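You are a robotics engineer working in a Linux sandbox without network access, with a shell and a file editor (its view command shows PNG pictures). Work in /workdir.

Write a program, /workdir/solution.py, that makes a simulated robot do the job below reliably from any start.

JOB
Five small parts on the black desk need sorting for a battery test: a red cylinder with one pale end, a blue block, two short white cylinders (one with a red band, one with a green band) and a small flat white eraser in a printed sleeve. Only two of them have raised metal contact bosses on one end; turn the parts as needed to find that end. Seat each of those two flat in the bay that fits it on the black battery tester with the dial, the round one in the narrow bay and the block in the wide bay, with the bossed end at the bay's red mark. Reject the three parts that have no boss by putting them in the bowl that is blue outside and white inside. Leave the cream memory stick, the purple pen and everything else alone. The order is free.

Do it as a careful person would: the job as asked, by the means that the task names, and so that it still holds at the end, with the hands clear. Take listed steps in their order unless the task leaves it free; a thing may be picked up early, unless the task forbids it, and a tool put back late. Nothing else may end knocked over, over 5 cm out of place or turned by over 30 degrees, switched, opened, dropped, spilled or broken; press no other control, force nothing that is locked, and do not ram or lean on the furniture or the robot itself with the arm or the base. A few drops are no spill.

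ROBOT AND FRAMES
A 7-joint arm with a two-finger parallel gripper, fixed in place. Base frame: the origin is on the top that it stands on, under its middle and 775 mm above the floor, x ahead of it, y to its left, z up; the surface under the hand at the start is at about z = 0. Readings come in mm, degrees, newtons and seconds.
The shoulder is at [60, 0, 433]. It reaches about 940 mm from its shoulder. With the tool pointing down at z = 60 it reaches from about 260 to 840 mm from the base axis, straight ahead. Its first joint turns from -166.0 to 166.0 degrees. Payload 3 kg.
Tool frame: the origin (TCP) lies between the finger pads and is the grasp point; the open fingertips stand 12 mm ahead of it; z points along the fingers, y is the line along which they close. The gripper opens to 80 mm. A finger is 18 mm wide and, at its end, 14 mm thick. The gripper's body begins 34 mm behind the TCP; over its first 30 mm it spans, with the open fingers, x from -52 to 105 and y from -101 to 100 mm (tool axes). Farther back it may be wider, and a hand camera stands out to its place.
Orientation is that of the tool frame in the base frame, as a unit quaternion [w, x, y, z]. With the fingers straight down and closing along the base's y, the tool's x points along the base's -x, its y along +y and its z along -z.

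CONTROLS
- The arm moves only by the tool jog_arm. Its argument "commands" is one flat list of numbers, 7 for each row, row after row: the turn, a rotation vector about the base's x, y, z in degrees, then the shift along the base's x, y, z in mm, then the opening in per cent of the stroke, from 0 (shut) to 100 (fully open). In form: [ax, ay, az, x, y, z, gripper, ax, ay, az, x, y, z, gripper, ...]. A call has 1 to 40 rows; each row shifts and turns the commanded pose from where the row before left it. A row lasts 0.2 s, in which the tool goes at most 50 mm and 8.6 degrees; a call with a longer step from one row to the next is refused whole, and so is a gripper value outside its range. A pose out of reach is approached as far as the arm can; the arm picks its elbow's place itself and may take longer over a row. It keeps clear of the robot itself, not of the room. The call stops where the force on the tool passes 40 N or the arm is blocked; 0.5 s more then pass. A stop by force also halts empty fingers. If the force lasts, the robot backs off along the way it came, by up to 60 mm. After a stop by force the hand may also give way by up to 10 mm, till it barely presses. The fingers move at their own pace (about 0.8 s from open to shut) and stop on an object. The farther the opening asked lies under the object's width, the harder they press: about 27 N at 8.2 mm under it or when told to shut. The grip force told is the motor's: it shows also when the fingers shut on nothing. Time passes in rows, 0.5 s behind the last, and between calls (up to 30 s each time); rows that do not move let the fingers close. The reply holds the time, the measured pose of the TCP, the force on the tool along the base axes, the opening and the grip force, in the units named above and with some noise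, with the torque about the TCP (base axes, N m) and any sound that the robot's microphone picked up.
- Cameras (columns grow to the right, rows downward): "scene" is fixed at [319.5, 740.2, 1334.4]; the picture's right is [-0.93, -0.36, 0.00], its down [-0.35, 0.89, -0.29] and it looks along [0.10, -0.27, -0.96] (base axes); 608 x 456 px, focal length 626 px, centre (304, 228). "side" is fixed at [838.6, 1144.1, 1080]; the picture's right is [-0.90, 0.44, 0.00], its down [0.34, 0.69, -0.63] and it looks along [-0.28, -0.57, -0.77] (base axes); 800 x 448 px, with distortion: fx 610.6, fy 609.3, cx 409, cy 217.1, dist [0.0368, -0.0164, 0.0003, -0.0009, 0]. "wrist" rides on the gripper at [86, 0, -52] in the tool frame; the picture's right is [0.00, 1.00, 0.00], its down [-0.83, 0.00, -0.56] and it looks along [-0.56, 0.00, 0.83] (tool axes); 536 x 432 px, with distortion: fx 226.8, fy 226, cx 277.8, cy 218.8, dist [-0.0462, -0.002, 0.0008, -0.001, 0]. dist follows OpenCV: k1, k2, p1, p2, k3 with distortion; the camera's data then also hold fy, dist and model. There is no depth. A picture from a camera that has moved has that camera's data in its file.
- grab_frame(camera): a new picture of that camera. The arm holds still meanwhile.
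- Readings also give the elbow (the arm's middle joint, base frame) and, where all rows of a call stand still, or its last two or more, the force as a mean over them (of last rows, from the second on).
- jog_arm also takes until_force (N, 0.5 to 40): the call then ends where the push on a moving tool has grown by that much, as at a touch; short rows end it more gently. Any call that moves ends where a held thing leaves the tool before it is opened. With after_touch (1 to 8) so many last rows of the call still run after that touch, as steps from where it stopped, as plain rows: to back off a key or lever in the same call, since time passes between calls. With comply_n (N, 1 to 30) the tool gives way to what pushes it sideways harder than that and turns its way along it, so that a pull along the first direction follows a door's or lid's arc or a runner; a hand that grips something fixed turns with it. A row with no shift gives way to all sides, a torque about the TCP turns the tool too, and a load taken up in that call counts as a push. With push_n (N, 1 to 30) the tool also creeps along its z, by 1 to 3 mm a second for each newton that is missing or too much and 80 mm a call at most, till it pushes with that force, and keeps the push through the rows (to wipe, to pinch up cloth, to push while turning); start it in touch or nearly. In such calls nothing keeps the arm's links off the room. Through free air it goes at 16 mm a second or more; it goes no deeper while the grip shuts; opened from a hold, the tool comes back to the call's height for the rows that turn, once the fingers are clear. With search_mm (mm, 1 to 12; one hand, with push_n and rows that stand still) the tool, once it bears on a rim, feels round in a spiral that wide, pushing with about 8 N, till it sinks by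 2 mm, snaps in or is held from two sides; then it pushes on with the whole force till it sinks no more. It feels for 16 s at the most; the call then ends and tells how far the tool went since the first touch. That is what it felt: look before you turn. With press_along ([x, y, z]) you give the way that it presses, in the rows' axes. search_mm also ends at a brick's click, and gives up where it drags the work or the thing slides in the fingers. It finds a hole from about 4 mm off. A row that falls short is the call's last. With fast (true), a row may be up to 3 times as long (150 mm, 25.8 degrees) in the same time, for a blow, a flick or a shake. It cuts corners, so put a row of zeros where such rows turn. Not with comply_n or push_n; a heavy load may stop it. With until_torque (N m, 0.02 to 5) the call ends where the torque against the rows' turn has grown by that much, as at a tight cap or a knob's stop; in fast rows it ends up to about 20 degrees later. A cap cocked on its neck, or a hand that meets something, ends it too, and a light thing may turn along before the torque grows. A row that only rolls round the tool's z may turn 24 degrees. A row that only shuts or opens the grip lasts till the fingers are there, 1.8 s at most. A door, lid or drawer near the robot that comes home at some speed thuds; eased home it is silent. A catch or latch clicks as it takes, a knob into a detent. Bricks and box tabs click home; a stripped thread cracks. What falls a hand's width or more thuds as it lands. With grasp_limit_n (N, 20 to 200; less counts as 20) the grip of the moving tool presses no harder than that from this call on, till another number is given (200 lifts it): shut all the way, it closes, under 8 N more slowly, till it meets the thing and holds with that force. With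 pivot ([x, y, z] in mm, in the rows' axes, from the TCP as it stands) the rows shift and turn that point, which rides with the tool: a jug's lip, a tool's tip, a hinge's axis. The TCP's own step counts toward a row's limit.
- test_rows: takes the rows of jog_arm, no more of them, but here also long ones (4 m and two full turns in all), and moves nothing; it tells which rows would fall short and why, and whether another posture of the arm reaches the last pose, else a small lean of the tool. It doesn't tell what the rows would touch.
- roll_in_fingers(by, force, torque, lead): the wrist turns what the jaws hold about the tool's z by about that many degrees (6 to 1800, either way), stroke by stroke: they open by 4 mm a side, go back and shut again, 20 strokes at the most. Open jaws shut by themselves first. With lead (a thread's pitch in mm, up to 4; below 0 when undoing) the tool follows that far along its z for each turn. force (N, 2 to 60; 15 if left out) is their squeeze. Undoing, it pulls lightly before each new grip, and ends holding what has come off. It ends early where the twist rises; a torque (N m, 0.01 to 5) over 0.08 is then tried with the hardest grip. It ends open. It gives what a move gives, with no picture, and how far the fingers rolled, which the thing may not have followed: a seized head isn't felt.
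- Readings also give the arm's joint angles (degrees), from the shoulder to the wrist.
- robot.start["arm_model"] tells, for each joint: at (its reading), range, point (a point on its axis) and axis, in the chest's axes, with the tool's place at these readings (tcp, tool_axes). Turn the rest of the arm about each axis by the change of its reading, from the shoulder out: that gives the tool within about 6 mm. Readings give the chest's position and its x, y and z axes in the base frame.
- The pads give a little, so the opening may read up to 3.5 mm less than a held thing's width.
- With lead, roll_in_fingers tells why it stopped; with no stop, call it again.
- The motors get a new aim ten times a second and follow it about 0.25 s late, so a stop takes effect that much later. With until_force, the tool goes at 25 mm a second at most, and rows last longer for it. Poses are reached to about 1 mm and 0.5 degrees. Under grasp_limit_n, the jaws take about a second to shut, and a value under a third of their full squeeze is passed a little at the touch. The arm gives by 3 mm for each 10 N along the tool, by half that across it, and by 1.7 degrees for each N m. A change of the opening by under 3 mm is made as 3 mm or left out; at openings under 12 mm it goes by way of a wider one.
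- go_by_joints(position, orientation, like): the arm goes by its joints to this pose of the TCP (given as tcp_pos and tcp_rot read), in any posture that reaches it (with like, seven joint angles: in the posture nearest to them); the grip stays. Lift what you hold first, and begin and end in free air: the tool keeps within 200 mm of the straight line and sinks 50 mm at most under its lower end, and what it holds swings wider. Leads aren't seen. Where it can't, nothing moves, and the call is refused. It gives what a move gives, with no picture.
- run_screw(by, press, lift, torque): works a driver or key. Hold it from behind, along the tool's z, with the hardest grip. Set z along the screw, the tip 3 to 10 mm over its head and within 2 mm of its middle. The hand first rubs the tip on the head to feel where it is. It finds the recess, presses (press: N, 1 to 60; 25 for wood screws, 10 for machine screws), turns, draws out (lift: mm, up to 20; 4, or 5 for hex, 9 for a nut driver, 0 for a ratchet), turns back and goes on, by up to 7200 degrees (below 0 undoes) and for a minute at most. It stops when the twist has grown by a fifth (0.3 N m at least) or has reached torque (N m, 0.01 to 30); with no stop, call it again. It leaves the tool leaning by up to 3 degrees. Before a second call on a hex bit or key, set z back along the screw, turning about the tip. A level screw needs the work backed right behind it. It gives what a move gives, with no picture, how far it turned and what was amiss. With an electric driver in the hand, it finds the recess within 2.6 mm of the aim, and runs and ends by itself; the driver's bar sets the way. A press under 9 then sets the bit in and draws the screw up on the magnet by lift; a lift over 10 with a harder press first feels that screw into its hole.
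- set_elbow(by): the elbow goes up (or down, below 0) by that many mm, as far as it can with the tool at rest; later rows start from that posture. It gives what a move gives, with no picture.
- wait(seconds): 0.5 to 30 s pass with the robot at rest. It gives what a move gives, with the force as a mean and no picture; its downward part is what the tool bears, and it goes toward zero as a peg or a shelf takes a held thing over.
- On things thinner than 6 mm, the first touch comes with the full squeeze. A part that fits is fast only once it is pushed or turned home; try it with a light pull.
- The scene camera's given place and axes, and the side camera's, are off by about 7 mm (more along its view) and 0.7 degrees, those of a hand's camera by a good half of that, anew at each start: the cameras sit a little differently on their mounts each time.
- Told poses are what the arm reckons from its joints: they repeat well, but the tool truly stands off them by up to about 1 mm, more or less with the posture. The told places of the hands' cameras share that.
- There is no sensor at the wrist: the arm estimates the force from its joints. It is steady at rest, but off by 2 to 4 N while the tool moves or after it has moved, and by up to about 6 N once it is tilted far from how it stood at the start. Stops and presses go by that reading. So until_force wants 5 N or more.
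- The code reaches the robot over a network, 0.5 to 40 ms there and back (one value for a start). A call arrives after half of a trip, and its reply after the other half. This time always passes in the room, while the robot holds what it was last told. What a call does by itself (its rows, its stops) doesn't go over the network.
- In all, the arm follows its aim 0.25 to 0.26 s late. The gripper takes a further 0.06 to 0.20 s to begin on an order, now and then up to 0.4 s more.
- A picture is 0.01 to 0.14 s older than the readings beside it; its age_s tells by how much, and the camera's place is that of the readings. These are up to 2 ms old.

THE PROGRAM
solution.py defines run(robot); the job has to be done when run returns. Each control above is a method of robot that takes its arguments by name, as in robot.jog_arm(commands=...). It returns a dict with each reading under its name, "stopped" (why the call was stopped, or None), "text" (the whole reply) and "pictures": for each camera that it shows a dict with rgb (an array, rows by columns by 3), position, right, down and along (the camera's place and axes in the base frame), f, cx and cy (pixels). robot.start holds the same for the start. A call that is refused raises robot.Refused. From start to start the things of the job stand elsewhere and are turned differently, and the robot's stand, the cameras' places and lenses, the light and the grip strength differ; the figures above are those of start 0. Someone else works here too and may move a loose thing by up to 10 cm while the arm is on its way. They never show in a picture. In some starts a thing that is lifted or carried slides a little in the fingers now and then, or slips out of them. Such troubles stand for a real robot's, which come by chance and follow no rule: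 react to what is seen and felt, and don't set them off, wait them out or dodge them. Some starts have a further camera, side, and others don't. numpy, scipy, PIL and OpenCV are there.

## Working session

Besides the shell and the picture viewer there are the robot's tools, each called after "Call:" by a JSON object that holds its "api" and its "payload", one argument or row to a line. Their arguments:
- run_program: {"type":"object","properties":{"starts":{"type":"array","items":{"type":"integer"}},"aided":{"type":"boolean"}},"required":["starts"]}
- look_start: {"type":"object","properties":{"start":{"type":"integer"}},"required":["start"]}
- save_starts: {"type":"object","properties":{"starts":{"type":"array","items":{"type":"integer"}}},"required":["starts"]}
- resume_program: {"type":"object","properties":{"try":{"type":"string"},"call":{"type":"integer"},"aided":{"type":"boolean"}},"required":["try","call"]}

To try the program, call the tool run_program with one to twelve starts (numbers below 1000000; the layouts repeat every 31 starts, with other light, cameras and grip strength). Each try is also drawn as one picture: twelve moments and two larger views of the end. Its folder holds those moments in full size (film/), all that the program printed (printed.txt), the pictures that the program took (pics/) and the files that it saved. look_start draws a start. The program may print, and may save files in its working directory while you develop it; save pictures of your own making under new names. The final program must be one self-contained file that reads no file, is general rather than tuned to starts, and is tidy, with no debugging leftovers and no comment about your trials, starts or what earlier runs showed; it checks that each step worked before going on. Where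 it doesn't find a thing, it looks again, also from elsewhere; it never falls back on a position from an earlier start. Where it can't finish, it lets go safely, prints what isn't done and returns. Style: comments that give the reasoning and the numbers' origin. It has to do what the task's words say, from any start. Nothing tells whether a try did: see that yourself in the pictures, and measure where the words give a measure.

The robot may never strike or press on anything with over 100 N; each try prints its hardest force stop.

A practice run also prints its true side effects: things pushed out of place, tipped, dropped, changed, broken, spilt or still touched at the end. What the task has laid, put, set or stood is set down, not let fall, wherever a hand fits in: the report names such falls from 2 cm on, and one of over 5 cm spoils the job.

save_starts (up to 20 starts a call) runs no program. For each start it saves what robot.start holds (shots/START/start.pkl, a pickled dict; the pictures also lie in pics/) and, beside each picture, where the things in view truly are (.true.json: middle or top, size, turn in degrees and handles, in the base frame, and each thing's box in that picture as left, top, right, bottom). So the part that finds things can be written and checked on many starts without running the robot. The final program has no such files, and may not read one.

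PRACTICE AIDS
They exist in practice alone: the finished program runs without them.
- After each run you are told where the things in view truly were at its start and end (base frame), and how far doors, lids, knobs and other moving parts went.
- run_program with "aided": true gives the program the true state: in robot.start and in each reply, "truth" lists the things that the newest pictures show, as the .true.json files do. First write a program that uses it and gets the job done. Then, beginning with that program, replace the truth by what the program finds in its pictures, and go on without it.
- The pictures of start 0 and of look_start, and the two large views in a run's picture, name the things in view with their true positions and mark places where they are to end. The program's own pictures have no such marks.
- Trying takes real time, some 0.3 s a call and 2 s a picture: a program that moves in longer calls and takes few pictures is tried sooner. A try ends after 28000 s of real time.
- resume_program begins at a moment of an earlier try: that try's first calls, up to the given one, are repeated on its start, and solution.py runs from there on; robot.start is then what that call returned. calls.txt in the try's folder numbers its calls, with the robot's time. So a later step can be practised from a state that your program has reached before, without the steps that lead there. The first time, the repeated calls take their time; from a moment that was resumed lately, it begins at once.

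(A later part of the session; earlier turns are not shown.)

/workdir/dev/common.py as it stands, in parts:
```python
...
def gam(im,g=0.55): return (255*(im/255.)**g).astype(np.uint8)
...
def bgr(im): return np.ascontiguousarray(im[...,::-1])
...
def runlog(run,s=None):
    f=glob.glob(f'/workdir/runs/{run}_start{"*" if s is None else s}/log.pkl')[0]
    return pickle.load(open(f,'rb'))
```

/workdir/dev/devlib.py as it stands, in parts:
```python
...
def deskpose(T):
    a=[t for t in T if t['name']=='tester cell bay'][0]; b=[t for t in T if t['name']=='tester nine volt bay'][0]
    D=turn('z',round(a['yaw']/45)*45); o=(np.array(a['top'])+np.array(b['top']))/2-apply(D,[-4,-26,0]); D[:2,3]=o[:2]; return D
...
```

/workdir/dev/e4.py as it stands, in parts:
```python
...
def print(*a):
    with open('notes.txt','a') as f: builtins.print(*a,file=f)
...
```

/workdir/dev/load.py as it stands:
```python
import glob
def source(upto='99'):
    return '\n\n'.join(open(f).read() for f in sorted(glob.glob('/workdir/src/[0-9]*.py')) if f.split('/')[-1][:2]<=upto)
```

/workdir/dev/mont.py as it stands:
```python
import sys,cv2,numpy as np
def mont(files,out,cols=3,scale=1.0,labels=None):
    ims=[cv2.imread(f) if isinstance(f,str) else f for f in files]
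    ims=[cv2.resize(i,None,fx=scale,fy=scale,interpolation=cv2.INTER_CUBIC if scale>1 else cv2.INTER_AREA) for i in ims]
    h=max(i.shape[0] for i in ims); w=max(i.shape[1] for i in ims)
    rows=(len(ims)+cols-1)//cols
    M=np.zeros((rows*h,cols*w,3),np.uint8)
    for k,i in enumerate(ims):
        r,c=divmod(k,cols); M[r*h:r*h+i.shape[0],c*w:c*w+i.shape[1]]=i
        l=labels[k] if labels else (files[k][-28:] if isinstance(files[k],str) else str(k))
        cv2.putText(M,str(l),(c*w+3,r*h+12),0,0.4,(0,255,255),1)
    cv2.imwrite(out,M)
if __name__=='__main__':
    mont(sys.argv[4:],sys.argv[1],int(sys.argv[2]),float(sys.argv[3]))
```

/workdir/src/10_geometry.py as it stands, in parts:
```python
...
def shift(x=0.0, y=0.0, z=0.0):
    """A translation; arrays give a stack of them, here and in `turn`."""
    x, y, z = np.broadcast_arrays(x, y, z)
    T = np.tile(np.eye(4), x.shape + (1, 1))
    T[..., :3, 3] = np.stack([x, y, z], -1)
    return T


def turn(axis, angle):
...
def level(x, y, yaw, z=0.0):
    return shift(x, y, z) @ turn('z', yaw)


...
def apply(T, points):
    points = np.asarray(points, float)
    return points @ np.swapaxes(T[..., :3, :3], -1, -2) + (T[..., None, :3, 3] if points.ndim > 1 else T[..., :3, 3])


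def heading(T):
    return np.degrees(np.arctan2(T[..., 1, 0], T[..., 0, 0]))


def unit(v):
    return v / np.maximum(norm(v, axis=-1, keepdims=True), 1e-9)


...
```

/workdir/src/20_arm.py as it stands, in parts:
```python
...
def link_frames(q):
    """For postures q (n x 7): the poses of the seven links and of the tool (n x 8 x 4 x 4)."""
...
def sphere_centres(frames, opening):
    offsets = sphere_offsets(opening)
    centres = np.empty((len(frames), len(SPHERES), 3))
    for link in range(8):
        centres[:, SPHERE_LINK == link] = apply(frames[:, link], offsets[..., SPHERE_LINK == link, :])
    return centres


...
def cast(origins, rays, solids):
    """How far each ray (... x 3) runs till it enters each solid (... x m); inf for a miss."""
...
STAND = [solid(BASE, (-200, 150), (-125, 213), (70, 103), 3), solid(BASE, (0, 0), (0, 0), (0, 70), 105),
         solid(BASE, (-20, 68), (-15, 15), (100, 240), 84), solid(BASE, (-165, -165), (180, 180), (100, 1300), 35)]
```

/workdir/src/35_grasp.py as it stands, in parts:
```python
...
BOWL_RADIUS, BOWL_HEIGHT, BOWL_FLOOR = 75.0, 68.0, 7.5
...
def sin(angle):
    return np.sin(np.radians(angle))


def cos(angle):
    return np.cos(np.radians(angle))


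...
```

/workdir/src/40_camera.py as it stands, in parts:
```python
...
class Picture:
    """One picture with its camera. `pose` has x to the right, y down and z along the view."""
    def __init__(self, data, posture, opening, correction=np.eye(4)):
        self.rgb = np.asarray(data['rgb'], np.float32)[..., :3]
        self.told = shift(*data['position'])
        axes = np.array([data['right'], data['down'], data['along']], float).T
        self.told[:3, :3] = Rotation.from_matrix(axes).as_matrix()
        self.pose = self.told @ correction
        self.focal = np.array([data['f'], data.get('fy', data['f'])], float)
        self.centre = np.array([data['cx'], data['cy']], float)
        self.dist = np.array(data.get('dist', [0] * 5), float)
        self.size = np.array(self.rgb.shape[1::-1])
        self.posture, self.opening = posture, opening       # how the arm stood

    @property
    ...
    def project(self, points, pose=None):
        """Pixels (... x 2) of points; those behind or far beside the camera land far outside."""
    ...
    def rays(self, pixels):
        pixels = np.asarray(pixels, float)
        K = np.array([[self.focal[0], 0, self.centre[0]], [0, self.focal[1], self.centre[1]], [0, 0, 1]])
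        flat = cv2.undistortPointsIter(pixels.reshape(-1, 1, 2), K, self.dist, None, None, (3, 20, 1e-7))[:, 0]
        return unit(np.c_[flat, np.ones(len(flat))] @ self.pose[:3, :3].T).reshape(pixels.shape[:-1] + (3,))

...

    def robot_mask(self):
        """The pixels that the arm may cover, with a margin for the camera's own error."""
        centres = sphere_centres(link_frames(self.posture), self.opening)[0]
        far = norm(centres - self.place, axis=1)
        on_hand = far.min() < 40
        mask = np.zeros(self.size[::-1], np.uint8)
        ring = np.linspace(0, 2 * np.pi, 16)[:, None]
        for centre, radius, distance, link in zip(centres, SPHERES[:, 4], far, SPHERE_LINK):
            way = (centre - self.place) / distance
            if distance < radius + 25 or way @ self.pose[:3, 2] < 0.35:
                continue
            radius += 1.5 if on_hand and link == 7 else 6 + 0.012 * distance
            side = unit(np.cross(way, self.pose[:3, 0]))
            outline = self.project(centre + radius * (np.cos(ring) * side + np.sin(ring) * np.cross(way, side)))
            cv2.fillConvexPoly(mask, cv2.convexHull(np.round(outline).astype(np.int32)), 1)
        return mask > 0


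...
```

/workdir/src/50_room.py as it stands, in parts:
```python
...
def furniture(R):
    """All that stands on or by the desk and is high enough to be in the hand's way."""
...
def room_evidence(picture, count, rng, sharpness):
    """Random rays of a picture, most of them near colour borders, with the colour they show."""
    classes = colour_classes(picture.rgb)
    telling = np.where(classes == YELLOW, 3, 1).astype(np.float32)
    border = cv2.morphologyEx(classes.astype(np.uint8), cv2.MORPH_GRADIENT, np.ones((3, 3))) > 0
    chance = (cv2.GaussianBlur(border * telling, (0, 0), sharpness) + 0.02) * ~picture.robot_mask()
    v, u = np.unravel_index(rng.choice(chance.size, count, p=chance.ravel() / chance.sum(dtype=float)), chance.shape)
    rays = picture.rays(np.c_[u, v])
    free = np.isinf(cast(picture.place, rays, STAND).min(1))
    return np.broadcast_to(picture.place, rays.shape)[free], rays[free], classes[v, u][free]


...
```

View /tmp/a.png

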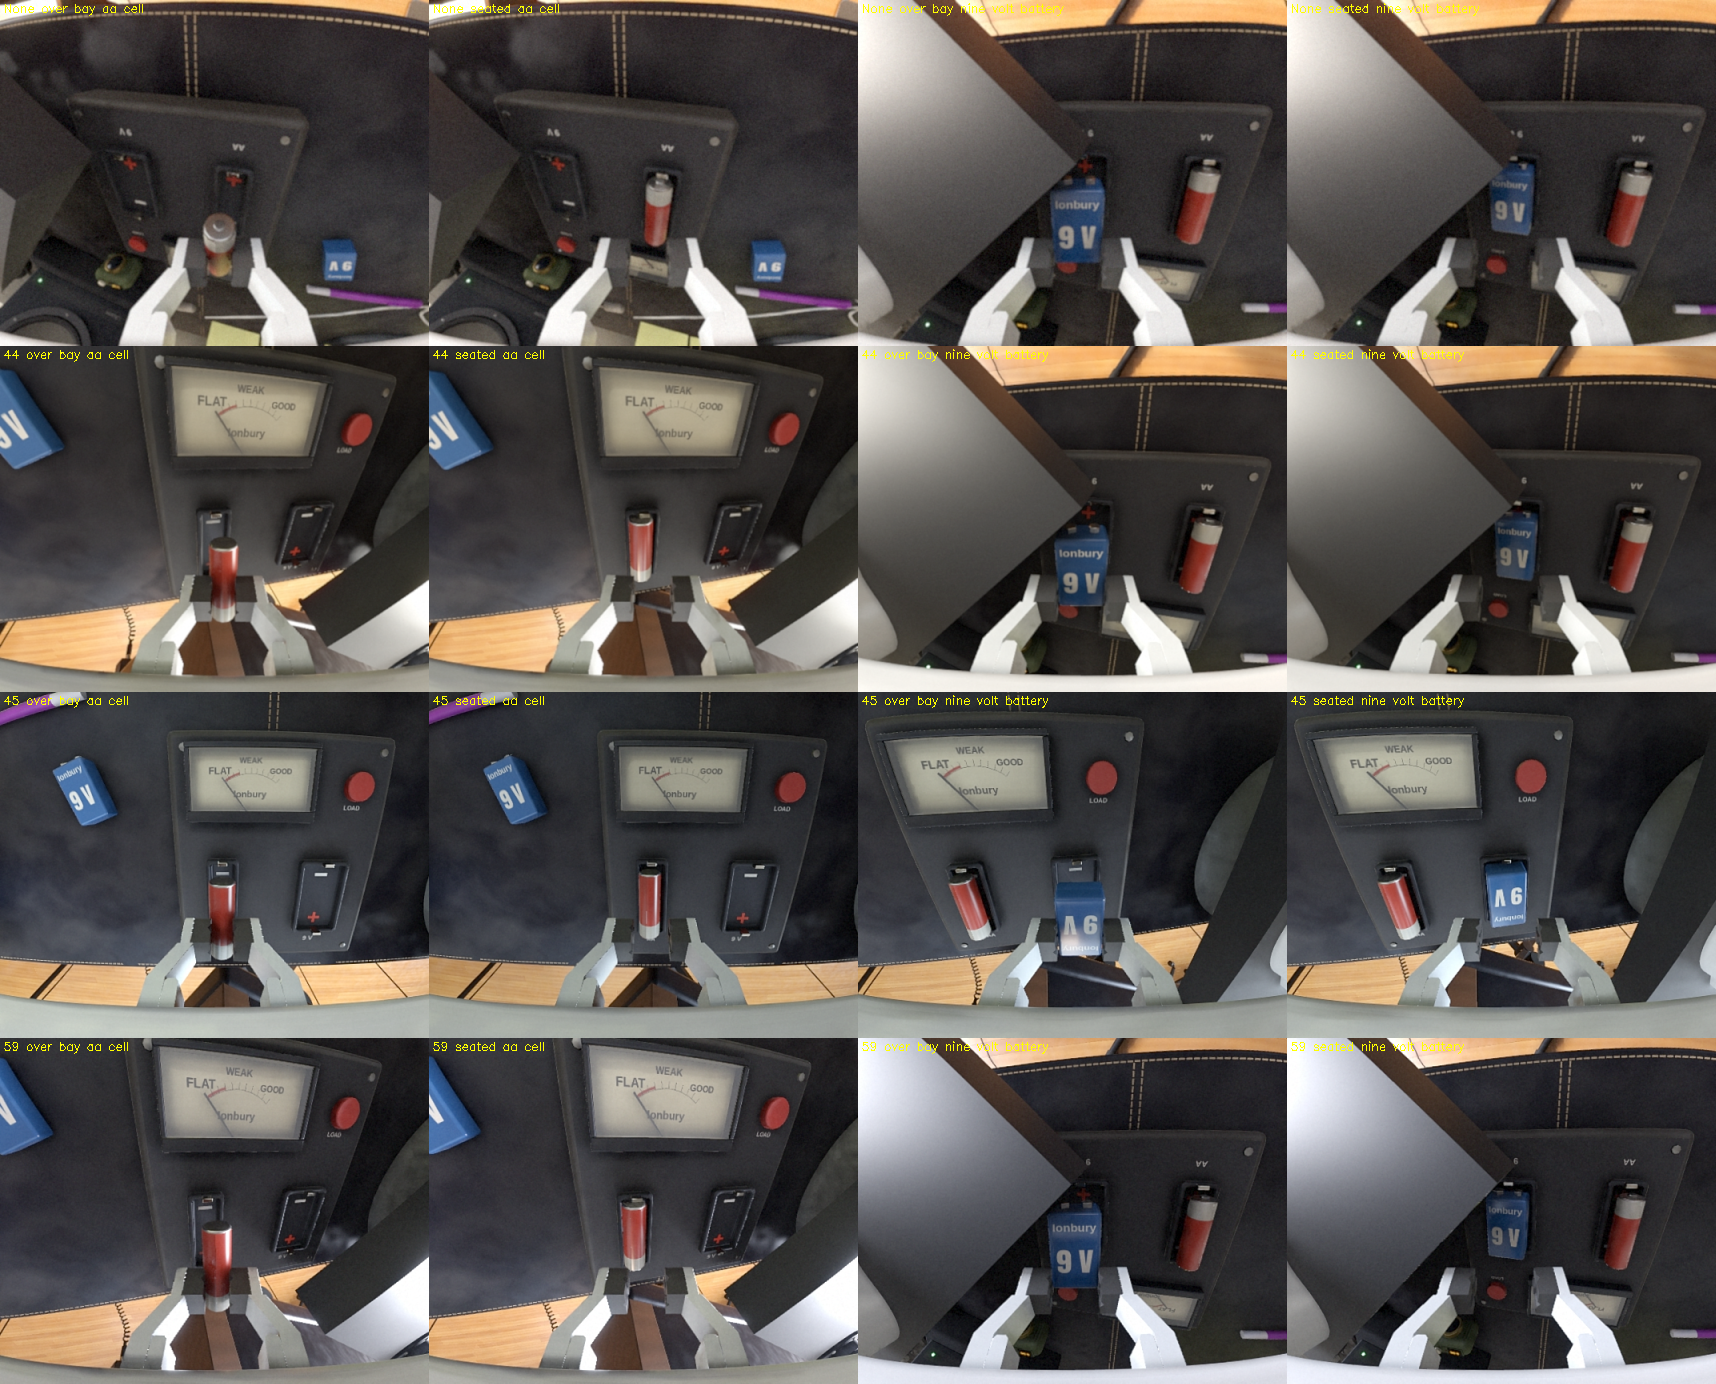

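View /tmp/a1.png

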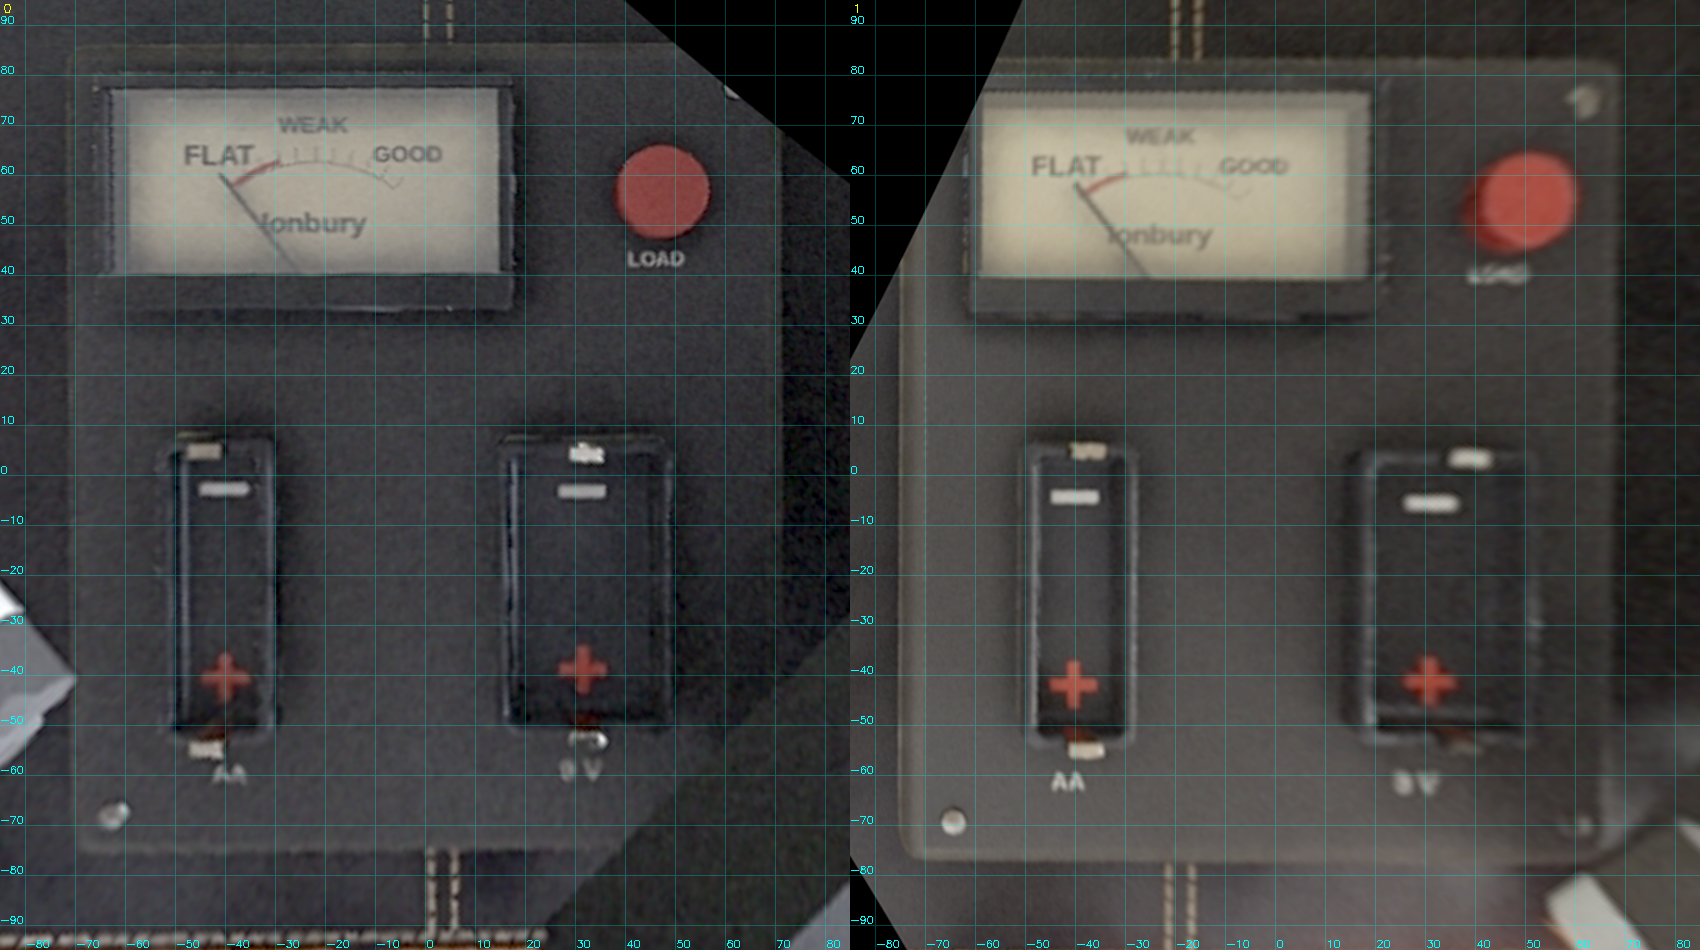

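```bash
cd /workdir/src; python3 - <<'E'
s=open('40_camera.py').read()
s=s.replace('''        self.posture, self.opening = posture, opening       # how the arm stood
''','''        self.robot = self.robot_mask(posture, opening)
        self.hidden = self.robot
''')
s=s.replace('''    def robot_mask(self):
        """The pixels that the arm may cover, with a margin for the camera's own error."""
        centres = sphere_centres(link_frames(self.posture), self.opening)[0]
''','''    def grain(self, point):
        """About how many mm a pixel covers at that point."""
        return float(unit(point - self.place) @ self.pose[:3, 2]) * norm(point - self.place) / self.focal[0]

    def hide(self, solids):
        """Mark the pixels that show the arm or one of these solids instead of the desk."""
        v, u = np.mgrid[1:self.size[1]:3, 1:self.size[0]:3]
        blocked = np.isfinite(cast(self.place, self.rays(np.dstack([u, v])), solids).min(-1))
        self.hidden = self.robot | (cv2.resize(blocked.astype(np.float32), tuple(map(int, self.size))) > 0.1)

    def robot_mask(self, posture, opening):
        """The pixels that the arm may cover, with a margin for the camera's own error."""
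        centres = sphere_centres(link_frames(posture), opening)[0]
''')
open('40_camera.py','w').write(s)
s=open('50_room.py').read().replace('picture.robot_mask()','picture.robot'); open('50_room.py','w').write(s)
E
cat > 55_match.py <<'E'
# ======================================================================================
# Finding things: a shape is drawn as the camera would see it, and moved till it matches.
# ======================================================================================

class Shape:
    """Flat faces (paint, corners anticlockwise from outside) in drawing order. The colour of
    each paint is taken from the picture, so light and colour cast don't matter; a paint's
    first word is the tone that it must then turn out to have. `spot` is (middle, width) of
    the bright patch by which the thing is first noticed."""

    def __init__(self, faces, spot=((0, 0, 0), 12), symmetric=False):
        self.paints = list(dict.fromkeys(paint for paint, _ in faces))
        self.corners = np.concatenate([corners for _, corners in faces]).astype(float)
        ends = np.cumsum([len(corners) for _, corners in faces])
        self.faces = [(self.paints.index(paint) + 1, slice(end - len(corners), end))
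                      for (paint, corners), end in zip(faces, ends)]
        self.anchors = np.array([corners[0] for _, corners in faces], float)
        self.normals = np.array([np.cross(np.subtract(c[1], c[0]), np.subtract(c[2], c[1])) for _, c in faces])
        self.radius = norm(np.ptp(self.corners, axis=0)) / 2
        self.spot, self.symmetric = spot, symmetric


def circle(radius, a=0.0, b=0.0, count=12):
    angles = np.arange(count) * 360 / count
    return np.c_[a + radius * cos(angles), b + radius * sin(angles)]


def oblong(a, b):
    return np.array([(a[0], b[0]), (a[1], b[0]), (a[1], b[1]), (a[0], b[1])], float)


def flat(paint, outline, z):
    """A level face with that outline in (x, y)."""
    return [(paint, np.c_[outline, np.full(len(outline), z)])]


def cap(paint, outline, x, facing):
    """An end face with that outline in (y, z), facing along +x (1) or -x (-1)."""
    return [(paint, np.c_[np.full(len(outline), x), outline][::facing])]


def tube(paint, outline, x0, x1):
    """The sides of a body with that outline in (y, z); a list gives each side its own paint."""
    paints = [paint] * len(outline) if isinstance(paint, str) else paint
    return [(name, np.array([(x0, *a), (x0, *b), (x1, *b), (x1, *a)]))
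            for name, a, b in zip(paints, outline, np.roll(outline, -1, 0))]


def has_tone(tone, colour, ground):
    """Whether a colour is of that tone; the limits lie halfway between the tones as seen."""
    red, green, blue = colour + 10
    return {'red': red > 1.25 * max(green, blue), 'green': green > 1.08 * max(red, blue - 5),
            'blue': blue > 1.3 * red and blue > 1.05 * green,
            'pale': colour.min() > 0.68 * colour.max() and colour.mean() > ground.mean() + 18}.get(tone, True)


Match = namedtuple('Match', 'pose quality tones seen grain colours')
# Ways in which a shape may move, as rows (shift, turn vector) in its own frame.
SLIDE, LEVEL, FREE = np.eye(6)[:2], np.eye(6)[[0, 1, 5]], np.eye(6)


class Window:
    """The part of a picture round a shape, binned so that drawing stays cheap."""

    def __init__(self, picture, shape, pose, slack, pixels):
        self.picture, self.shape = picture, shape
        corners = apply(pose, shape.corners)
        self.grain = picture.grain(corners.mean(0))
        outline = picture.project(corners)
        margin = (slack + 4) / max(self.grain, 0.2) + 3
        self.corner = np.clip(outline.min(0) - margin, 0, picture.size).astype(int)
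        end = np.clip(outline.max(0) + margin, 0, picture.size).astype(int)
        self.bin = max(int(np.ceil((end - self.corner).max() / pixels)), 1)
        self.columns, self.rows = (end - self.corner) // self.bin
        self.empty = min(self.columns, self.rows) < 6 or self.grain <= 0
        if not self.empty:
            self.rgb, self.usable = self.cut(picture.rgb), self.cut(picture.hidden)[..., 0] == 0
            v, u = np.mgrid[:3 * self.rows, :3 * self.columns] // 3
            self.cell = (v * self.columns + u) * (len(shape.paints) + 1)
            self.slopes = np.dstack([u / self.columns - 0.5, v / self.rows - 0.5])[::3, ::3].reshape(-1, 2)

    def cut(self, image):
        (u, v), n = self.corner, self.bin
        return image[v:v + self.rows * n, u:u + self.columns * n].reshape(self.rows, n, self.columns, n, -1).mean((1, 3))

    def cover(self, pose, blur):
        """The share of each pixel that the ground and each paint take: 3 x 3 samples, blurred."""
        shape = self.shape
        outline = (self.picture.project(apply(pose, shape.corners)) - self.corner + 0.5) * 3 / self.bin - 0.5
        outline = np.round(np.clip(outline, -2000, 2000) * 16).astype(np.int32)
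        facing = ((apply(inv(pose), self.picture.place) - shape.anchors) * shape.normals).sum(1) > 0
        canvas = np.zeros(self.cell.shape, np.uint8)
        for (paint, corners), drawn in zip(shape.faces, facing):
            if drawn:
                cv2.fillConvexPoly(canvas, outline[corners], paint, shift=4)
        count = len(shape.paints) + 1
        shares = np.bincount((self.cell + canvas).ravel(), minlength=self.rows * self.columns * count)
        shares = shares.reshape(self.rows, self.columns, count).astype(np.float32) / 9
        return cv2.GaussianBlur(shares, (0, 0), np.hypot(blur, 0.8 / self.bin)).reshape(-1, count)


def moved(pose, motion):
    step = shift(*motion[:3])
    step[:3, :3] = Rotation.from_rotvec(motion[3:]).as_matrix()
    return pose @ step


def match(picture, shape, pose, freedom=LEVEL, slack=6, pixels=90, blurs=(3, 3, 2, 1.5, 1, 0, 0, 0), firmness=0.0):
    """Move the shape from about `pose` till it explains the picture best (Gauss-Newton); None
    if it is out of sight. The quality is the share of the contrast near it that it explains.
    `firmness` holds each freedom back towards where it began."""
    window = Window(picture, shape, pose, slack, pixels)
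    if window.empty:
        return None
    pixel = window.grain * window.bin
    freedom = freedom * np.repeat([1, 1.5 / shape.radius], 3)       # a unit moves the rim by about 1 mm
    ring = np.ones((2 * int(3.5 / pixel + 1.5) + 1,) * 2, np.uint8)
    trust, total = 1.0, np.zeros(len(freedom))
    for blur in (*blurs, None):
        usable = window.usable.astype(np.float32)
        image = window.rgb * usable[..., None]
        if blur:        # what is hidden must not bleed into the rest
            image = cv2.GaussianBlur(image, (0, 0), blur) / (cv2.GaussianBlur(usable, (0, 0), blur)[..., None] + 1e-6)
        image, cover = image.reshape(-1, 3), window.cover(pose, blur or 0)
        body = 1 - cover[:, 0]
        near = cv2.dilate((body > 0.2).reshape(usable.shape).astype(np.uint8), ring).ravel() * usable.ravel()
        if body @ near < 4:
            return None
        weight = near * trust
        basis = np.c_[cover, window.slopes * cover[:, :1]]
        gram = (basis.T * weight) @ basis + 0.05 * np.eye(basis.shape[1])
        mean = weight @ image / weight.sum()
        colours = mean + np.linalg.solve(gram, (basis.T * weight) @ (image - mean))
        colours[-2:] -= mean
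        error = image - basis @ colours
        contrast = ((image - colours[0] - window.slopes @ colours[-2:]) ** 2).sum(1)
        if blur is None:
            break
        # Clutter beside the thing and highlights on it count for little.
        trust = 1 / (1 + (error ** 2).sum(1) / (0.3 * (near * body) @ contrast / (near @ body) + 1))
        probe = pixel * (0.5 + 0.3 * blur)
        rates = np.array([(window.cover(moved(pose, probe * way), blur) - window.cover(moved(pose, -probe * way), blur))
                          @ colours[:-2] for way in freedom]) / (2 * probe)
        # The part of a move that other colours would explain as well says nothing about the pose.
        rates = (rates - basis @ np.linalg.solve(gram, (basis.T * weight) @ rates)).reshape(len(freedom), -1)
        weighted = rates * np.repeat(near * trust, 3)
        normal = weighted @ rates.T
        hold = np.diag(np.broadcast_to(firmness, total.shape) * normal.diagonal().max())
        step = np.linalg.solve(normal + hold + (0.003 * normal.diagonal().max() + 1e-6) * np.eye(len(total)),
                               weighted @ error.ravel() - hold @ total)
        step *= min(1.0, pixel * (2 + blur) / (norm(step) + 1e-9))
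        pose, total = moved(pose, step @ freedom), total + step
    areas = near @ cover
    shown = {paint: colours[i + 1] for i, paint in enumerate(shape.paints) if areas[i + 1] > max(3, 0.003 * areas[1:].sum())}
    tones = all(has_tone(paint.split()[0], colour, colours[0]) for paint, colour in shown.items())
    whole = cv2.contourArea(cv2.convexHull(picture.project(apply(pose, shape.corners)).astype(np.float32)))
    drawn = cv2.contourArea(cv2.convexHull(np.clip(picture.project(apply(pose, shape.corners)), 0, picture.size).astype(np.float32)))
    seen = (body @ near) / body.sum() * drawn / max(whole, 1e-6)
    return Match(pose, 1 - near @ (error ** 2).sum(1) / (near @ contrast + 1e-6), tones, seen, window.grain,
                 dict(shown, ground=colours[0]))


def top_view(picture, frame, x, y, z, cell):
    """The picture as a map of the level z over the ranges x, y of a frame: (colours, which
    cells it shows, the cells' places)."""
    v, u = np.mgrid[y[0]:y[1]:cell, x[0]:x[1]:cell]
    places = apply(frame, np.dstack([u, v, np.full(u.shape, z)]))
    pixels = picture.project(places).astype(np.float32)
    hidden = cv2.remap(picture.hidden.astype(np.uint8), pixels, None, cv2.INTER_NEAREST, borderValue=1)
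    return cv2.remap(picture.rgb, pixels, None, cv2.INTER_LINEAR), hidden == 0, places


def bright_spots(picture, frame, x, y, z, width, most):
    """Level poses of the patches about that wide which stand out most, x along their length."""
    cell = width / 6
    colours, shown, places = top_view(picture, frame, x, y, z, cell)
    shown = shown.astype(np.float32)

    def smooth(sigma):
        return cv2.GaussianBlur(np.sqrt(colours.max(-1)) * shown, (0, 0), sigma) / (cv2.GaussianBlur(shown, (0, 0), sigma) + 1e-3)

    around = smooth(9)
    response = (smooth(3) - around) * shown
    rows, columns = np.nonzero((response == cv2.dilate(response, np.ones((9, 9)))) & (response > 0.5))
    excess = np.maximum(smooth(0.7) - around, 0) * shown
    spots = []
    for i in np.argsort(-response[rows, columns])[:most]:
        middle = places[rows[i], columns[i]]
        for _ in range(3):
            weight = excess * np.exp(-(norm(places - middle, axis=-1) / (1.7 * width)) ** 4)
            middle = np.tensordot(weight, places, 2) / (weight.sum() + 1e-9)
        offsets = (places - middle) @ [1, 1j, 0]
        spots.append(level(*middle[:2], np.degrees(np.angle((weight * offsets ** 2).sum())) / 2))
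    return spots


def recognise(picture, shape, spot, height):
    """The best match of a shape whose middle lies at that height, begun from a bright spot."""
    turns = (0, 90) if shape.symmetric else (0, 180, 90, 270)
    starts = [spot @ level(0, 0, angle, height) @ shift(*-np.array(shape.spot[0]) * [1, 1, 0]) for angle in turns]
    rough = [m for m in (match(picture, shape, pose, slack=10, pixels=45, blurs=(2, 1.5, 1, 0.5)) for pose in starts) if m]
    if not rough:
        return None
    return match(picture, shape, max(rough, key=lambda m: m.quality + 0.1 * m.tones).pose, blurs=(1.5, 1, 0, 0, 0))
E
cat > 57_things.py <<'E'
# ======================================================================================
# What the things look like. The measures are from close pictures of them.
# ======================================================================================

def fuse_shape(band):
    body = circle(4.9)
    return Shape(cap('dark end', body, -19, -1) + cap('dark other end', body, 19, 1) + tube('metal cap', body, -19, -11)
                 + tube('pale body', body, -11, 11) + tube(band + ' band', body, -3.5, 3.5) + tube('metal cap', body, 11, 19),
                 symmetric=True)


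def cell_shape():
    body, boss = circle(7), circle(2.6, count=6)
    return Shape(cap('dark foot', body, -24.5, -1) + cap('dark head', body, 23.3, 1) + tube('metal boss', boss, 23.3, 24.5)
                 + cap('metal boss', boss, 24.5, 1) + tube('red body', body, -24.5, 12) + tube('pale end', body, 12, 23.3))


def block_shape():
    body = oblong((-13, 13), (-8.5, 8.5))
    bosses = [face for y in (-6.4, 6.4) for face in
              tube('metal boss', circle(3.3, y, count=6), 21, 24) + cap('metal boss', circle(3.3, y, count=6), 24, 1)]
    return Shape(cap('dark foot', body, -24, -1) + cap('dark head', body, 21, 1) + bosses
                 + tube(['under', 'left side', 'blue top', 'right side'], body, -24, 21)
                 + flat('large print', oblong((-14, -1), (-9, 9)), 8.5) + flat('small print', oblong((10, 15), (-10.5, 10.5)), 8.5),
                 spot=((0, 0, 0), 20))


def eraser_shape():
    body = oblong((-6.5, 6.5), (-3.5, 3.5))
    return Shape(cap('one end', body, -18.5, -1) + cap('other end', body, 18.5, 1)
                 + tube(['under', 'left side', 'pale top', 'right side'], body, -18.5, 18.5), symmetric=True)


def bowl_shape():
    rim, foot = (np.c_[circle(radius, count=24), np.full(24, z)] for radius, z in ((BOWL_RADIUS - 0.5, BOWL_HEIGHT), (42, 5)))
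    wall = [('outside', np.array([foot[i - 1], foot[i], rim[i], rim[i - 1]])) for i in range(24)]
    return Shape(wall + [('pale inside', rim)], spot=((0, 0, BOWL_HEIGHT), 110), symmetric=True)


def cross(x, y, z):
    return (flat('red cross', oblong((x - 5, x + 5), (y - 1.4, y + 1.4)), z)
            + flat('red cross', oblong((x - 1.4, x + 1.4), (y - 5, y + 5)), z))


def minus(x, y, z):
    return flat('pale minus', oblong((x - 5, x + 5), (y - 1.4, y + 1.4)), z)


def button(x, y, z):
    upright = shift(x, y, z) @ turn('y', -90)
    return [(paint, apply(upright, corners)) for paint, corners in
            tube('button side', circle(9.5, count=16), -6, 0) + cap('red button', circle(9.5, count=16), 0, 1)]


def screw(x, y, z):
    return flat('pale screw', circle(2.4, x, y), z)


def label(x, y, z):
    return flat('pale label', oblong((x - 3.4, x + 3.4), (y - 1.8, y + 1.8)), z)


# The tester's marks, with their places in its frame.
MARKS = [(cross, (-40, -45, 38)), (cross, (32, -44, 38)), (minus, (-40, -7, 38)), (minus, (32, -8, 38)),
         (button, (48, 52, 41)), (screw, (-64, -74, 35)), (screw, (64, 74, 35)), (screw, (64, -74, 35)), (screw, (-64, 74, 35)),
         (label, (-40, -64, 34)), (label, (32, -63, 34))]
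TESTER_SHAPE = Shape(flat('pale dial', oblong((-62, 15), (37, 74)), 40) + button(48, 52, 41)
                     + [('mark', corners) for _, corners in cross(-40, -45, 38) + cross(32, -44, 38)], spot=((-23.5, 55.5, 40), 40))
BOWL_SHAPE = bowl_shape()
E
cd ../dev; cat > pv.py <<'E'
from common import *
import load,time,sys; exec(load.source('60')); exec('def deskpose'+open('devlib.py').read().split('def deskpose')[1].split('class Bot')[0])
np.set_printoptions(suppress=True,linewidth=200,precision=2)
RUNS=[('011',3)]+[('013',s) for s in (39,43,44,45,59,60,33,47,54,62)]
def pic(l,corr=np.eye(4),solids=None):
    p=Picture(l['pic'],l['q'],l['width'],corr if l['cam']=='wrist' else np.eye(4)); p.hide(STAND+(solids or [])); return p
def overlay(p,shape,pose,half=55,sc=3,col=(0,255,255)):
    uv=p.project(apply(pose,shape.corners)); c=np.round(uv.mean(0))
    im=p.rgb.copy(); im[p.hidden]=im[p.hidden]*.6+[40,0,40]
    im=cv2.resize(bgr(gam(cv2.getRectSubPix(im,(2*half+1,2*half+1),tuple(map(float,c))),.75)),None,fx=sc,fy=sc,interpolation=cv2.INTER_CUBIC)
    facing=((apply(inv(pose),p.place)-shape.anchors)*shape.normals).sum(1)>0
    for (k,sl),f in zip(shape.faces,facing):
        if f:
            for x in (uv[sl]-c+half+.5)*sc-.5: cv2.circle(im,tuple(np.round(x).astype(int)),1,col,-1)
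    return im
E
cat > t_tester.py <<'E'
from pv import *
for run,s in RUNS:
    G=runlog(run,s); D=deskpose(G['start']['truth']); out=[]
    for l in G['log']:
        if l['tag'][:3] in ('sur','sce','cal'):
            t0=time.time(); p=pic(l,solids=furniture(D))
            ms=[recognise(p,TESTER_SHAPE,sp,0) for sp in bright_spots(p,D,(-700,350),(-140,500),40,40,6)]
            ms=sorted([m for m in ms if m and m.tones and 'red button' in m.colours],key=lambda m:-m.quality)
            out.append(l['tag']+' '+';'.join(f"{(inv(D)@m.pose)[:2,3].round()} {heading(inv(D)@m.pose):.0f} q{m.quality:.2f} s{m.seen:.1f}" for m in ms))
    print(s,*out,round(time.time()-t0,1),sep=' | ')
E
OMP_NUM_THREADS=1 python3 t_tester.py
```

```text
3 | survey [7. 0.] -0 q0.94 s1.0 | scene [6. 2.] -0 q0.94 s1.0 | cal0 [ 5. -2.] -0 q0.93 s1.0;[-18. -79.] 180 q0.13 s0.8 | cal1 [-2.  0.] -0 q0.93 s1.0 | cal2  | cal3 [-2.  0.] -0 q0.92 s1.0 | 0.3
39 | survey [-3. -1.] -0 q0.90 s1.0 | scene [-11.  10.] -1 q0.92 s1.0 | cal0 [1. 2.] -0 q0.91 s1.0 | cal1 [ 3. -3.] -0 q0.90 s1.0 | cal2  | cal3 [ 2. -3.] -0 q0.91 s1.0 | scene  | 0.3
43 | survey [ 4. -3.] -0 q0.93 s1.0 | scene [ 4. -7.] 1 q0.93 s1.0 | cal0 [ 1. -1.] -0 q0.93 s1.0 | cal1 [2. 4.] -0 q0.93 s1.0 | cal2  | cal3 [4. 1.] 0 q0.94 s1.0 | 0.3
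44 | survey [-2. -3.] -0 q0.90 s1.0 | scene [11. -6.] 0 q0.97 s1.0 | cal0 [1. 0.] 0 q0.89 s1.0;[-18. -73.] 180 q0.27 s0.8 | cal1 [ 3. -0.] 0 q0.88 s1.0 | cal2  | cal3 [ 2. -0.] -0 q0.90 s1.0 | 0.3
45 | survey [-2. -1.] 0 q0.89 s1.0 | scene [-3.  5.] 0 q0.93 s1.0 | cal0 [ 5. -3.] 0 q0.85 s1.0 | cal1 [ 2. -3.] -0 q0.84 s1.0 | cal2 [ 5. -2.] -0 q0.82 s1.0 | cal3  | 0.3
59 | survey [8. 2.] 1 q0.93 s1.0 | scene [ 0. -5.] -1 q0.95 s1.0 | cal0 [ 3. -4.] -0 q0.93 s1.0 | cal1 [-0.  3.] 0 q0.91 s1.0 | cal2  | cal3 [1. 4.] 1 q0.92 s1.0 | 0.3
60 | survey [-0. -5.] -0 q0.89 s1.0 | scene [-397.  -75.] -121 q0.30 s1.0 | cal0 [7. 1.] -0 q0.88 s1.0;[ 86. -66.] -177 q0.39 s1.0 | cal1 [ 9. -3.] 0 q0.85 s1.0 | cal2 [ 8. -1.] 1 q0.84 s1.0;[ 36. -68.] 177 q0.40 s1.0 | cal3 [ 1. -5.] -1 q0.83 s1.0 | 0.3
33 | survey [4. 6.] -0 q0.95 s1.0 | scene [3. 4.] 0 q0.93 s1.0 | 0.3
47 | survey [ 3. -4.] 0 q0.94 s1.0 | scene  | 0.3
54 | survey [5. 4.] -0 q0.96 s1.0 | scene [ 3. -3.] 0 q0.93 s1.0 | 0.3
62 | survey [-4.  1.] 0 q0.88 s1.0 | scene  | cal0 [1. 3.] -0 q0.83 s1.0 | cal1 [-0. -2.] -0 q0.82 s1.0 | cal2  | cal3 [-2. -1.] -1 q0.83 s1.0 | 0.3
```

```bash
cd /workdir/dev; cat > t1.py <<'E'
from pv import *
ims=[]
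for run,s,tag in (('011',3,'cal2'),('013',39,'cal2'),('013',45,'cal3'),('013',44,'cal2')):
    G=runlog(run,s); D=deskpose(G['start']['truth']); l=[l for l in G['log'] if l['tag']==tag][0]
    p=pic(l,solids=furniture(D)); sp=bright_spots(p,D,(-700,350),(-140,500),40,40,6)
    print([(inv(D)@x)[:2,3].round() for x in sp])
    m=match(p,TESTER_SHAPE,D); print(m and m[1:])
    ims.append(overlay(p,TESTER_SHAPE,m.pose if m else D,220,1))
mont(ims,'/tmp/a.png',4,1)
E
python3 t1.py
```

```text
[array([  22., -127.]), array([  -9., -124.]), array([-20.,  53.]), array([ 10., 225.]), array([167.,  95.])]
(np.float64(0.9136634903232663), True, np.float32(1.0000001), np.float64(0.7853093913746816), {'pale dial': array([138.85, 125.73, 102.91]), 'button side': array([48.51, 15.34, 13.43]), 'red button': array([123.23,  35.67,  29.81]), 'mark': array([86.34, 30.76, 25.26]), 'ground': array([29.27, 25.  , 24.57])})
[array([  17., -122.]), array([-13.,  59.]), array([  -3., -119.]), array([172.,  93.]), array([ -6., 169.])]
(np.float64(0.9153453111742622), True, np.float32(1.0), np.float64(0.7239077927677565), {'pale dial': array([137.34, 127.34, 101.52]), 'button side': array([50.92, 13.11,  9.78]), 'red button': array([111.77,  33.14,  26.05]), 'mark': array([81.47, 28.08, 21.19]), 'ground': array([25.43, 23.68, 22.27])})
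[array([-227.,  141.]), array([-236.,  131.]), array([ -53., -124.]), array([ -41., -124.]), array([-192., -126.]), array([-70., 174.])]
(np.float64(0.826085192959883), True, np.float32(1.0), np.float64(0.67786028750329), {'pale dial': array([100.03,  99.5 ,  87.83]), 'button side': array([36.67, 12.5 , 13.69]), 'red button': array([88.49, 28.6 , 26.72]), 'mark': array([28.97, 15.34, 15.46]), 'ground': array([18.83, 19.19, 21.52])})
[array([  32., -118.]), array([-16.,  56.]), array([ 14., 232.]), array([172.,  94.])]
(np.float64(0.8995130403065923), True, np.float32(0.9976286), np.float64(0.7458068152193954), {'pale dial': array([127.28, 117.14,  93.32]), 'button side': array([64.51, 17.89, 14.36]), 'red button': array([111.71,  34.24,  27.37]), 'mark': array([70.73, 26.43, 21.  ]), 'ground': array([25.81, 22.83, 21.7 ])})
```

View /tmp/a.png

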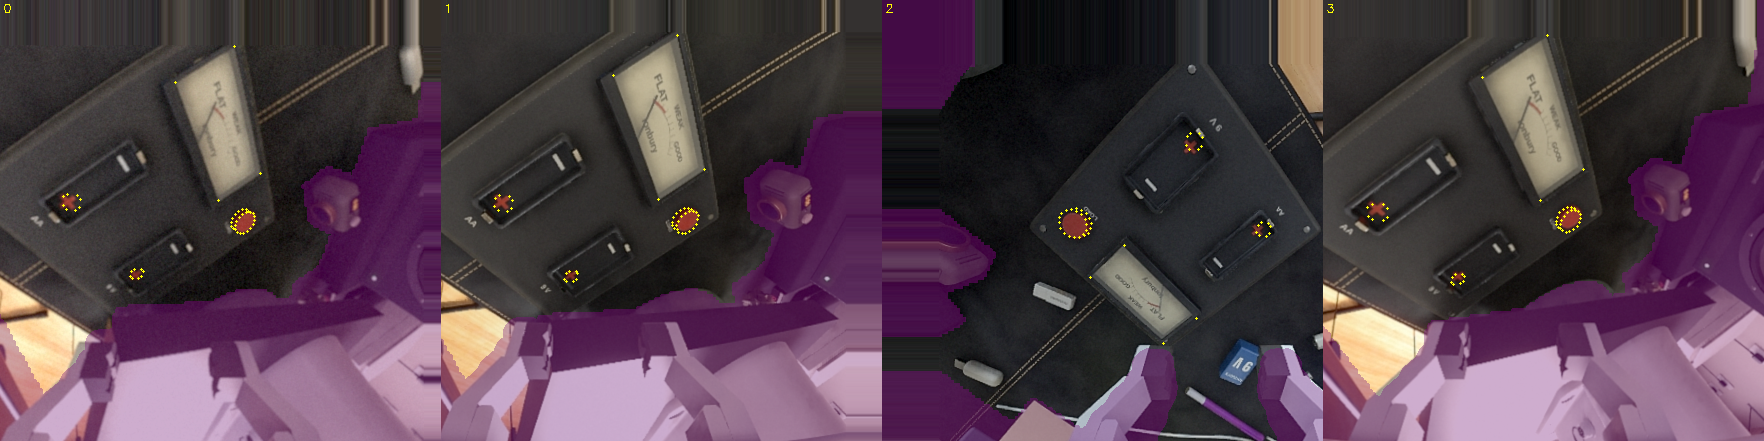

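```bash
cd /workdir/src; python3 - <<'E'
s=open('55_match.py').read()
a=s.index('def bright_spots'); b=s.index('def recognise')
s=s[:a]+'''def standing_out(colours, shown, reach):
    """How much brighter each cell is than the ground within `reach` cells (a top-hat filter)."""
    bright = np.where(shown, np.sqrt(cv2.GaussianBlur(colours.max(-1), (0, 0), 0.6)), 99).astype(np.float32)
    ground = cv2.morphologyEx(bright, cv2.MORPH_OPEN, np.ones((reach, reach)))
    return np.where(shown & (ground < 99), np.maximum(bright - ground - 0.7, 0), 0).astype(np.float32)


def bright_spots(picture, frame, x, y, z, width, most):
    """Level poses of the patches about that wide which stand out most, x along their length."""
    colours, shown, places = top_view(picture, frame, x, y, z, width / 6)
    excess = cv2.morphologyEx(standing_out(colours, shown, 25), cv2.MORPH_OPEN, np.ones((3, 3)))      # no thin lines
    response = cv2.GaussianBlur(excess, (0, 0), 3)
    rows, columns = np.nonzero((response == cv2.dilate(response, np.ones((7, 7)))) & (response > 0.5))
    spots = []
    for i in np.argsort(-response[rows, columns])[:3 * most]:
        around = np.s_[max(rows[i] - 24, 0):rows[i] + 25, max(columns[i] - 24, 0):columns[i] + 25]
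        middle = places[rows[i], columns[i]]
        for _ in range(4):
            weight = excess[around] * np.exp(-(norm(places[around] - middle, axis=-1) / (1.7 * width)) ** 4)
            middle = np.tensordot(weight, places[around], 2) / (weight.sum() + 1e-9)
        offsets = (places[around] - middle) @ [1, 1j, 0]
        if all(norm(spot[:2, 3] - middle[:2]) > width / 2 for spot in spots):
            spots.append(level(*middle[:2], np.degrees(np.angle((weight * offsets ** 2).sum())) / 2))
    return spots[:most]


'''+s[b:]
open('55_match.py','w').write(s)
E
cd ../dev; OMP_NUM_THREADS=1 python3 t_tester.py
cat > t_marks.py <<'E'
from pv import *
# observations of all marks in all wrist pictures that show the tester
obs=[]
for run,s in RUNS:
    G=runlog(run,s); D=deskpose(G['start']['truth'])
    for i,l in enumerate(G['log']):
        if l['cam']!='wrist' or not l['tag'].startswith(('cal','survey','end tester','over bay','seated')): continue
        p=pic(l,solids=furniture(D)); m=match(p,TESTER_SHAPE,D,slack=12)
        T=m.pose if m and m.quality>.7 and m.seen>.8 and l['tag'][:3] in ('cal','sur','end') else None
        if T is None: continue
        for k,(f,at) in enumerate(MARKS):
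            if l['tag']=='end tester' and k<4: continue
            r=match(p,Shape(f(0,0,0)),T@shift(*at),SLIDE,slack=4,blurs=(2,1.5,1,1,0,0,0))
            if r and r.tones and r.seen>.95: obs.append((s,i,k,p.project(r.pose[:3,3]),r.quality,r.grain,p.told,D,norm(r.pose[:3,3]-apply(T,at))))
            cams=globals().setdefault('cams',{}); 
        p.rgb=None; p.hidden=p.robot=None; cams[s,i]=p.__dict__
pickle.dump((obs,cams),open('/tmp/obs.pkl','wb'))
for k in range(len(MARKS)):
    o=[x for x in obs if x[2]==k]; print(k,len(o),np.percentile([x[4] for x in o],[10,50,90]),np.percentile([x[8] for x in o],[10,50,90]))
E
OMP_NUM_THREADS=1 python3 t_marks.py
```

```text
3 | survey [7. 0.] -0 q0.94 s1.0 | scene [6. 2.] -0 q0.94 s1.0 | cal0 [ 5. -2.] -0 q0.93 s1.0 | cal1 [-1.  0.] -0 q0.93 s1.0;[-2.  0.] -0 q0.93 s1.0 | cal2  | cal3 [-2.  0.] -0 q0.92 s1.0 | 0.3
39 | survey [-3. -2.] 0 q0.90 s1.0;[-435. -121.] -65 q0.20 s0.9 | scene [-11.  10.] -1 q0.92 s1.0 | cal0 [1. 2.] -0 q0.92 s1.0 | cal1 [ 3. -3.] 0 q0.89 s1.0 | cal2  | cal3 [ 2. -3.] 0 q0.91 s1.0 | scene  | 0.3
43 | survey [ 4. -3.] -0 q0.93 s1.0 | scene [ 4. -7.] 1 q0.93 s1.0 | cal0 [ 1. -1.] -0 q0.93 s1.0 | cal1 [2. 4.] -0 q0.93 s1.0 | cal2  | cal3 [4. 1.] 0 q0.94 s1.0 | 0.3
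44 | survey [-2. -3.] -0 q0.90 s1.0 | scene [10. -6.] 0 q0.97 s1.0 | cal0 [ 1. -0.] -0 q0.89 s1.0 | cal1 [ 3. -0.] 0 q0.88 s1.0 | cal2  | cal3 [ 2. -0.] -0 q0.90 s1.0 | 0.3
45 | survey [-3. -1.] 0 q0.86 s1.0 | scene [-3.  5.] 0 q0.93 s1.0 | cal0 [ 6. -3.] 1 q0.85 s1.0 | cal1  | cal2 [ 6. -2.] 1 q0.82 s1.0 | cal3 [ 0. -3.] -0 q0.83 s1.0 | 0.3
59 | survey [8. 2.] 1 q0.93 s1.0 | scene [ 0. -5.] -1 q0.95 s1.0 | cal0 [ 3. -4.] 0 q0.93 s1.0;[-11. -85.] -177 q0.23 s0.8 | cal1 [-0.  3.] 0 q0.91 s1.0 | cal2  | cal3 [1. 4.] 0 q0.92 s1.0 | 0.3
60 | survey  | scene  | cal0 [9. 2.] 1 q0.88 s1.0;[ 92. -65.] -179 q0.43 s1.0 | cal1 [ 9. -3.] 0 q0.85 s1.0 | cal2 [ 7. -1.] 0 q0.84 s1.0 | cal3 [ 1. -5.] -1 q0.83 s1.0;[ 2. -5.] -0 q0.83 s1.0 | 0.4
33 | survey  | scene [3. 4.] 0 q0.93 s1.0 | 0.3
47 | survey [ 3. -4.] 0 q0.94 s1.0 | scene  | 0.3
54 | survey [5. 4.] -0 q0.96 s1.0 | scene [ 3. -2.] 0 q0.93 s1.0;[ 3. -3.] -0 q0.92 s1.0 | 0.3
62 | survey [-4.  1.] 0 q0.88 s1.0 | scene  | cal0 [-1.  3.] -1 q0.82 s1.0 | cal1 [-1. -1.] -1 q0.82 s1.0 | cal2  | cal3 [-1. -1.] -0 q0.82 s1.0 | 0.3
0 34 [0.23 0.62 0.87] [1.31 2.24 3.44]
1 35 [0.2  0.86 0.94] [1.06 2.09 3.59]
2 38 [0.58 0.82 0.95] [1.23 2.15 3.36]
3 42 [0.48 0.82 0.95] [0.75 1.9  5.76]
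4 49 [0.79 0.9  0.93] [0.64 1.4  3.33]
5 35 [0.68 0.85 0.91] [0.83 1.96 5.55]
6 39 [0.59 0.79 0.94] [0.74 1.76 4.25]
7 15 [0.31 0.58 0.73] [2.73 4.41 6.18]
8 22 [0.12 0.29 0.53] [1.28 1.98 5.76]
9 45 [0.24 0.65 0.9 ] [1.12 2.92 5.16]
10 39 [0.27 0.59 0.8 ] [1.85 3.05 5.48]
```

```bash
cd /workdir/dev; cat > t1.py <<'E'
from pv import *
ims=[]
for run,s,tag in (('011',3,'cal2'),('013',45,'cal1'),('013',60,'survey'),('013',33,'survey')):
    G=runlog(run,s); D=deskpose(G['start']['truth']); l=[l for l in G['log'] if l['tag']==tag][0]
    p=pic(l,solids=furniture(D)); sp=bright_spots(p,D,(-700,350),(-140,500),40,40,6)
    print([(*(inv(D)@x)[:2,3].round(),heading(inv(D)@x).round()) for x in sp])
    for x in sp:
        if norm((inv(D)@x)[:2,3]-[-23,55])<30:
            for a in (0,180):
                m=match(p,TESTER_SHAPE,x@level(0,0,a,0)@shift(23.5,-55.5),slack=10,pixels=45,blurs=(2,1.5,1,.5)); print('  ',m and ((inv(D)@m.pose)[:2,3],heading(inv(D)@m.pose),m.quality,m.tones))
    c,sh,pl=top_view(p,D,(-700,350),(-140,500),40,40/6)
    ims+= [bgr((c*(.5+.5*sh[...,None])).astype(np.uint8)),cv2.cvtColor(np.clip(standing_out(c,sh,25)*30,0,255).astype(np.uint8),cv2.COLOR_GRAY2BGR)]
mont(ims,'/tmp/a.png',4,2.5)
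E
python3 t1.py | sed 's/np.float64//g'
```

```text
[((21.0), (-122.0), (165.0)), ((-19.0), (51.0), (-179.0))]
   (array([-45.  , 108.83]), (179.37063271552174), (0.9246364625754324), True)
   (array([ 0.18, -2.79]), (-0.9293299397207213), (0.9209918108296662), True)
[((107.0), (-119.0), (175.0)), ((-101.0), (-118.0), (-170.0)), ((-19.0), (47.0), (147.0)), ((-70.0), (53.0), (-178.0))]
   (array([-38.18, 109.12]), (174.78094505181858), (0.8336317969950493), False)
   (array([-3.27, -5.37]), (-5.356169664730337), (0.8220940206081915), False)
[((-359.0), (-51.0), (-127.0)), ((-346.0), (-36.0), (-136.0)), ((-115.0), (-128.0), (180.0)), ((50.0), (-128.0), (178.0)), ((-549.0), (-129.0), (-180.0)), ((-644.0), (-130.0), (-180.0))]
[((-344.0), (-27.0), (-120.0)), ((-369.0), (-61.0), (-121.0)), ((-360.0), (-83.0), (163.0)), ((-87.0), (-127.0), (-180.0)), ((-275.0), (-113.0), (160.0)), ((74.0), (-127.0), (176.0))]
```

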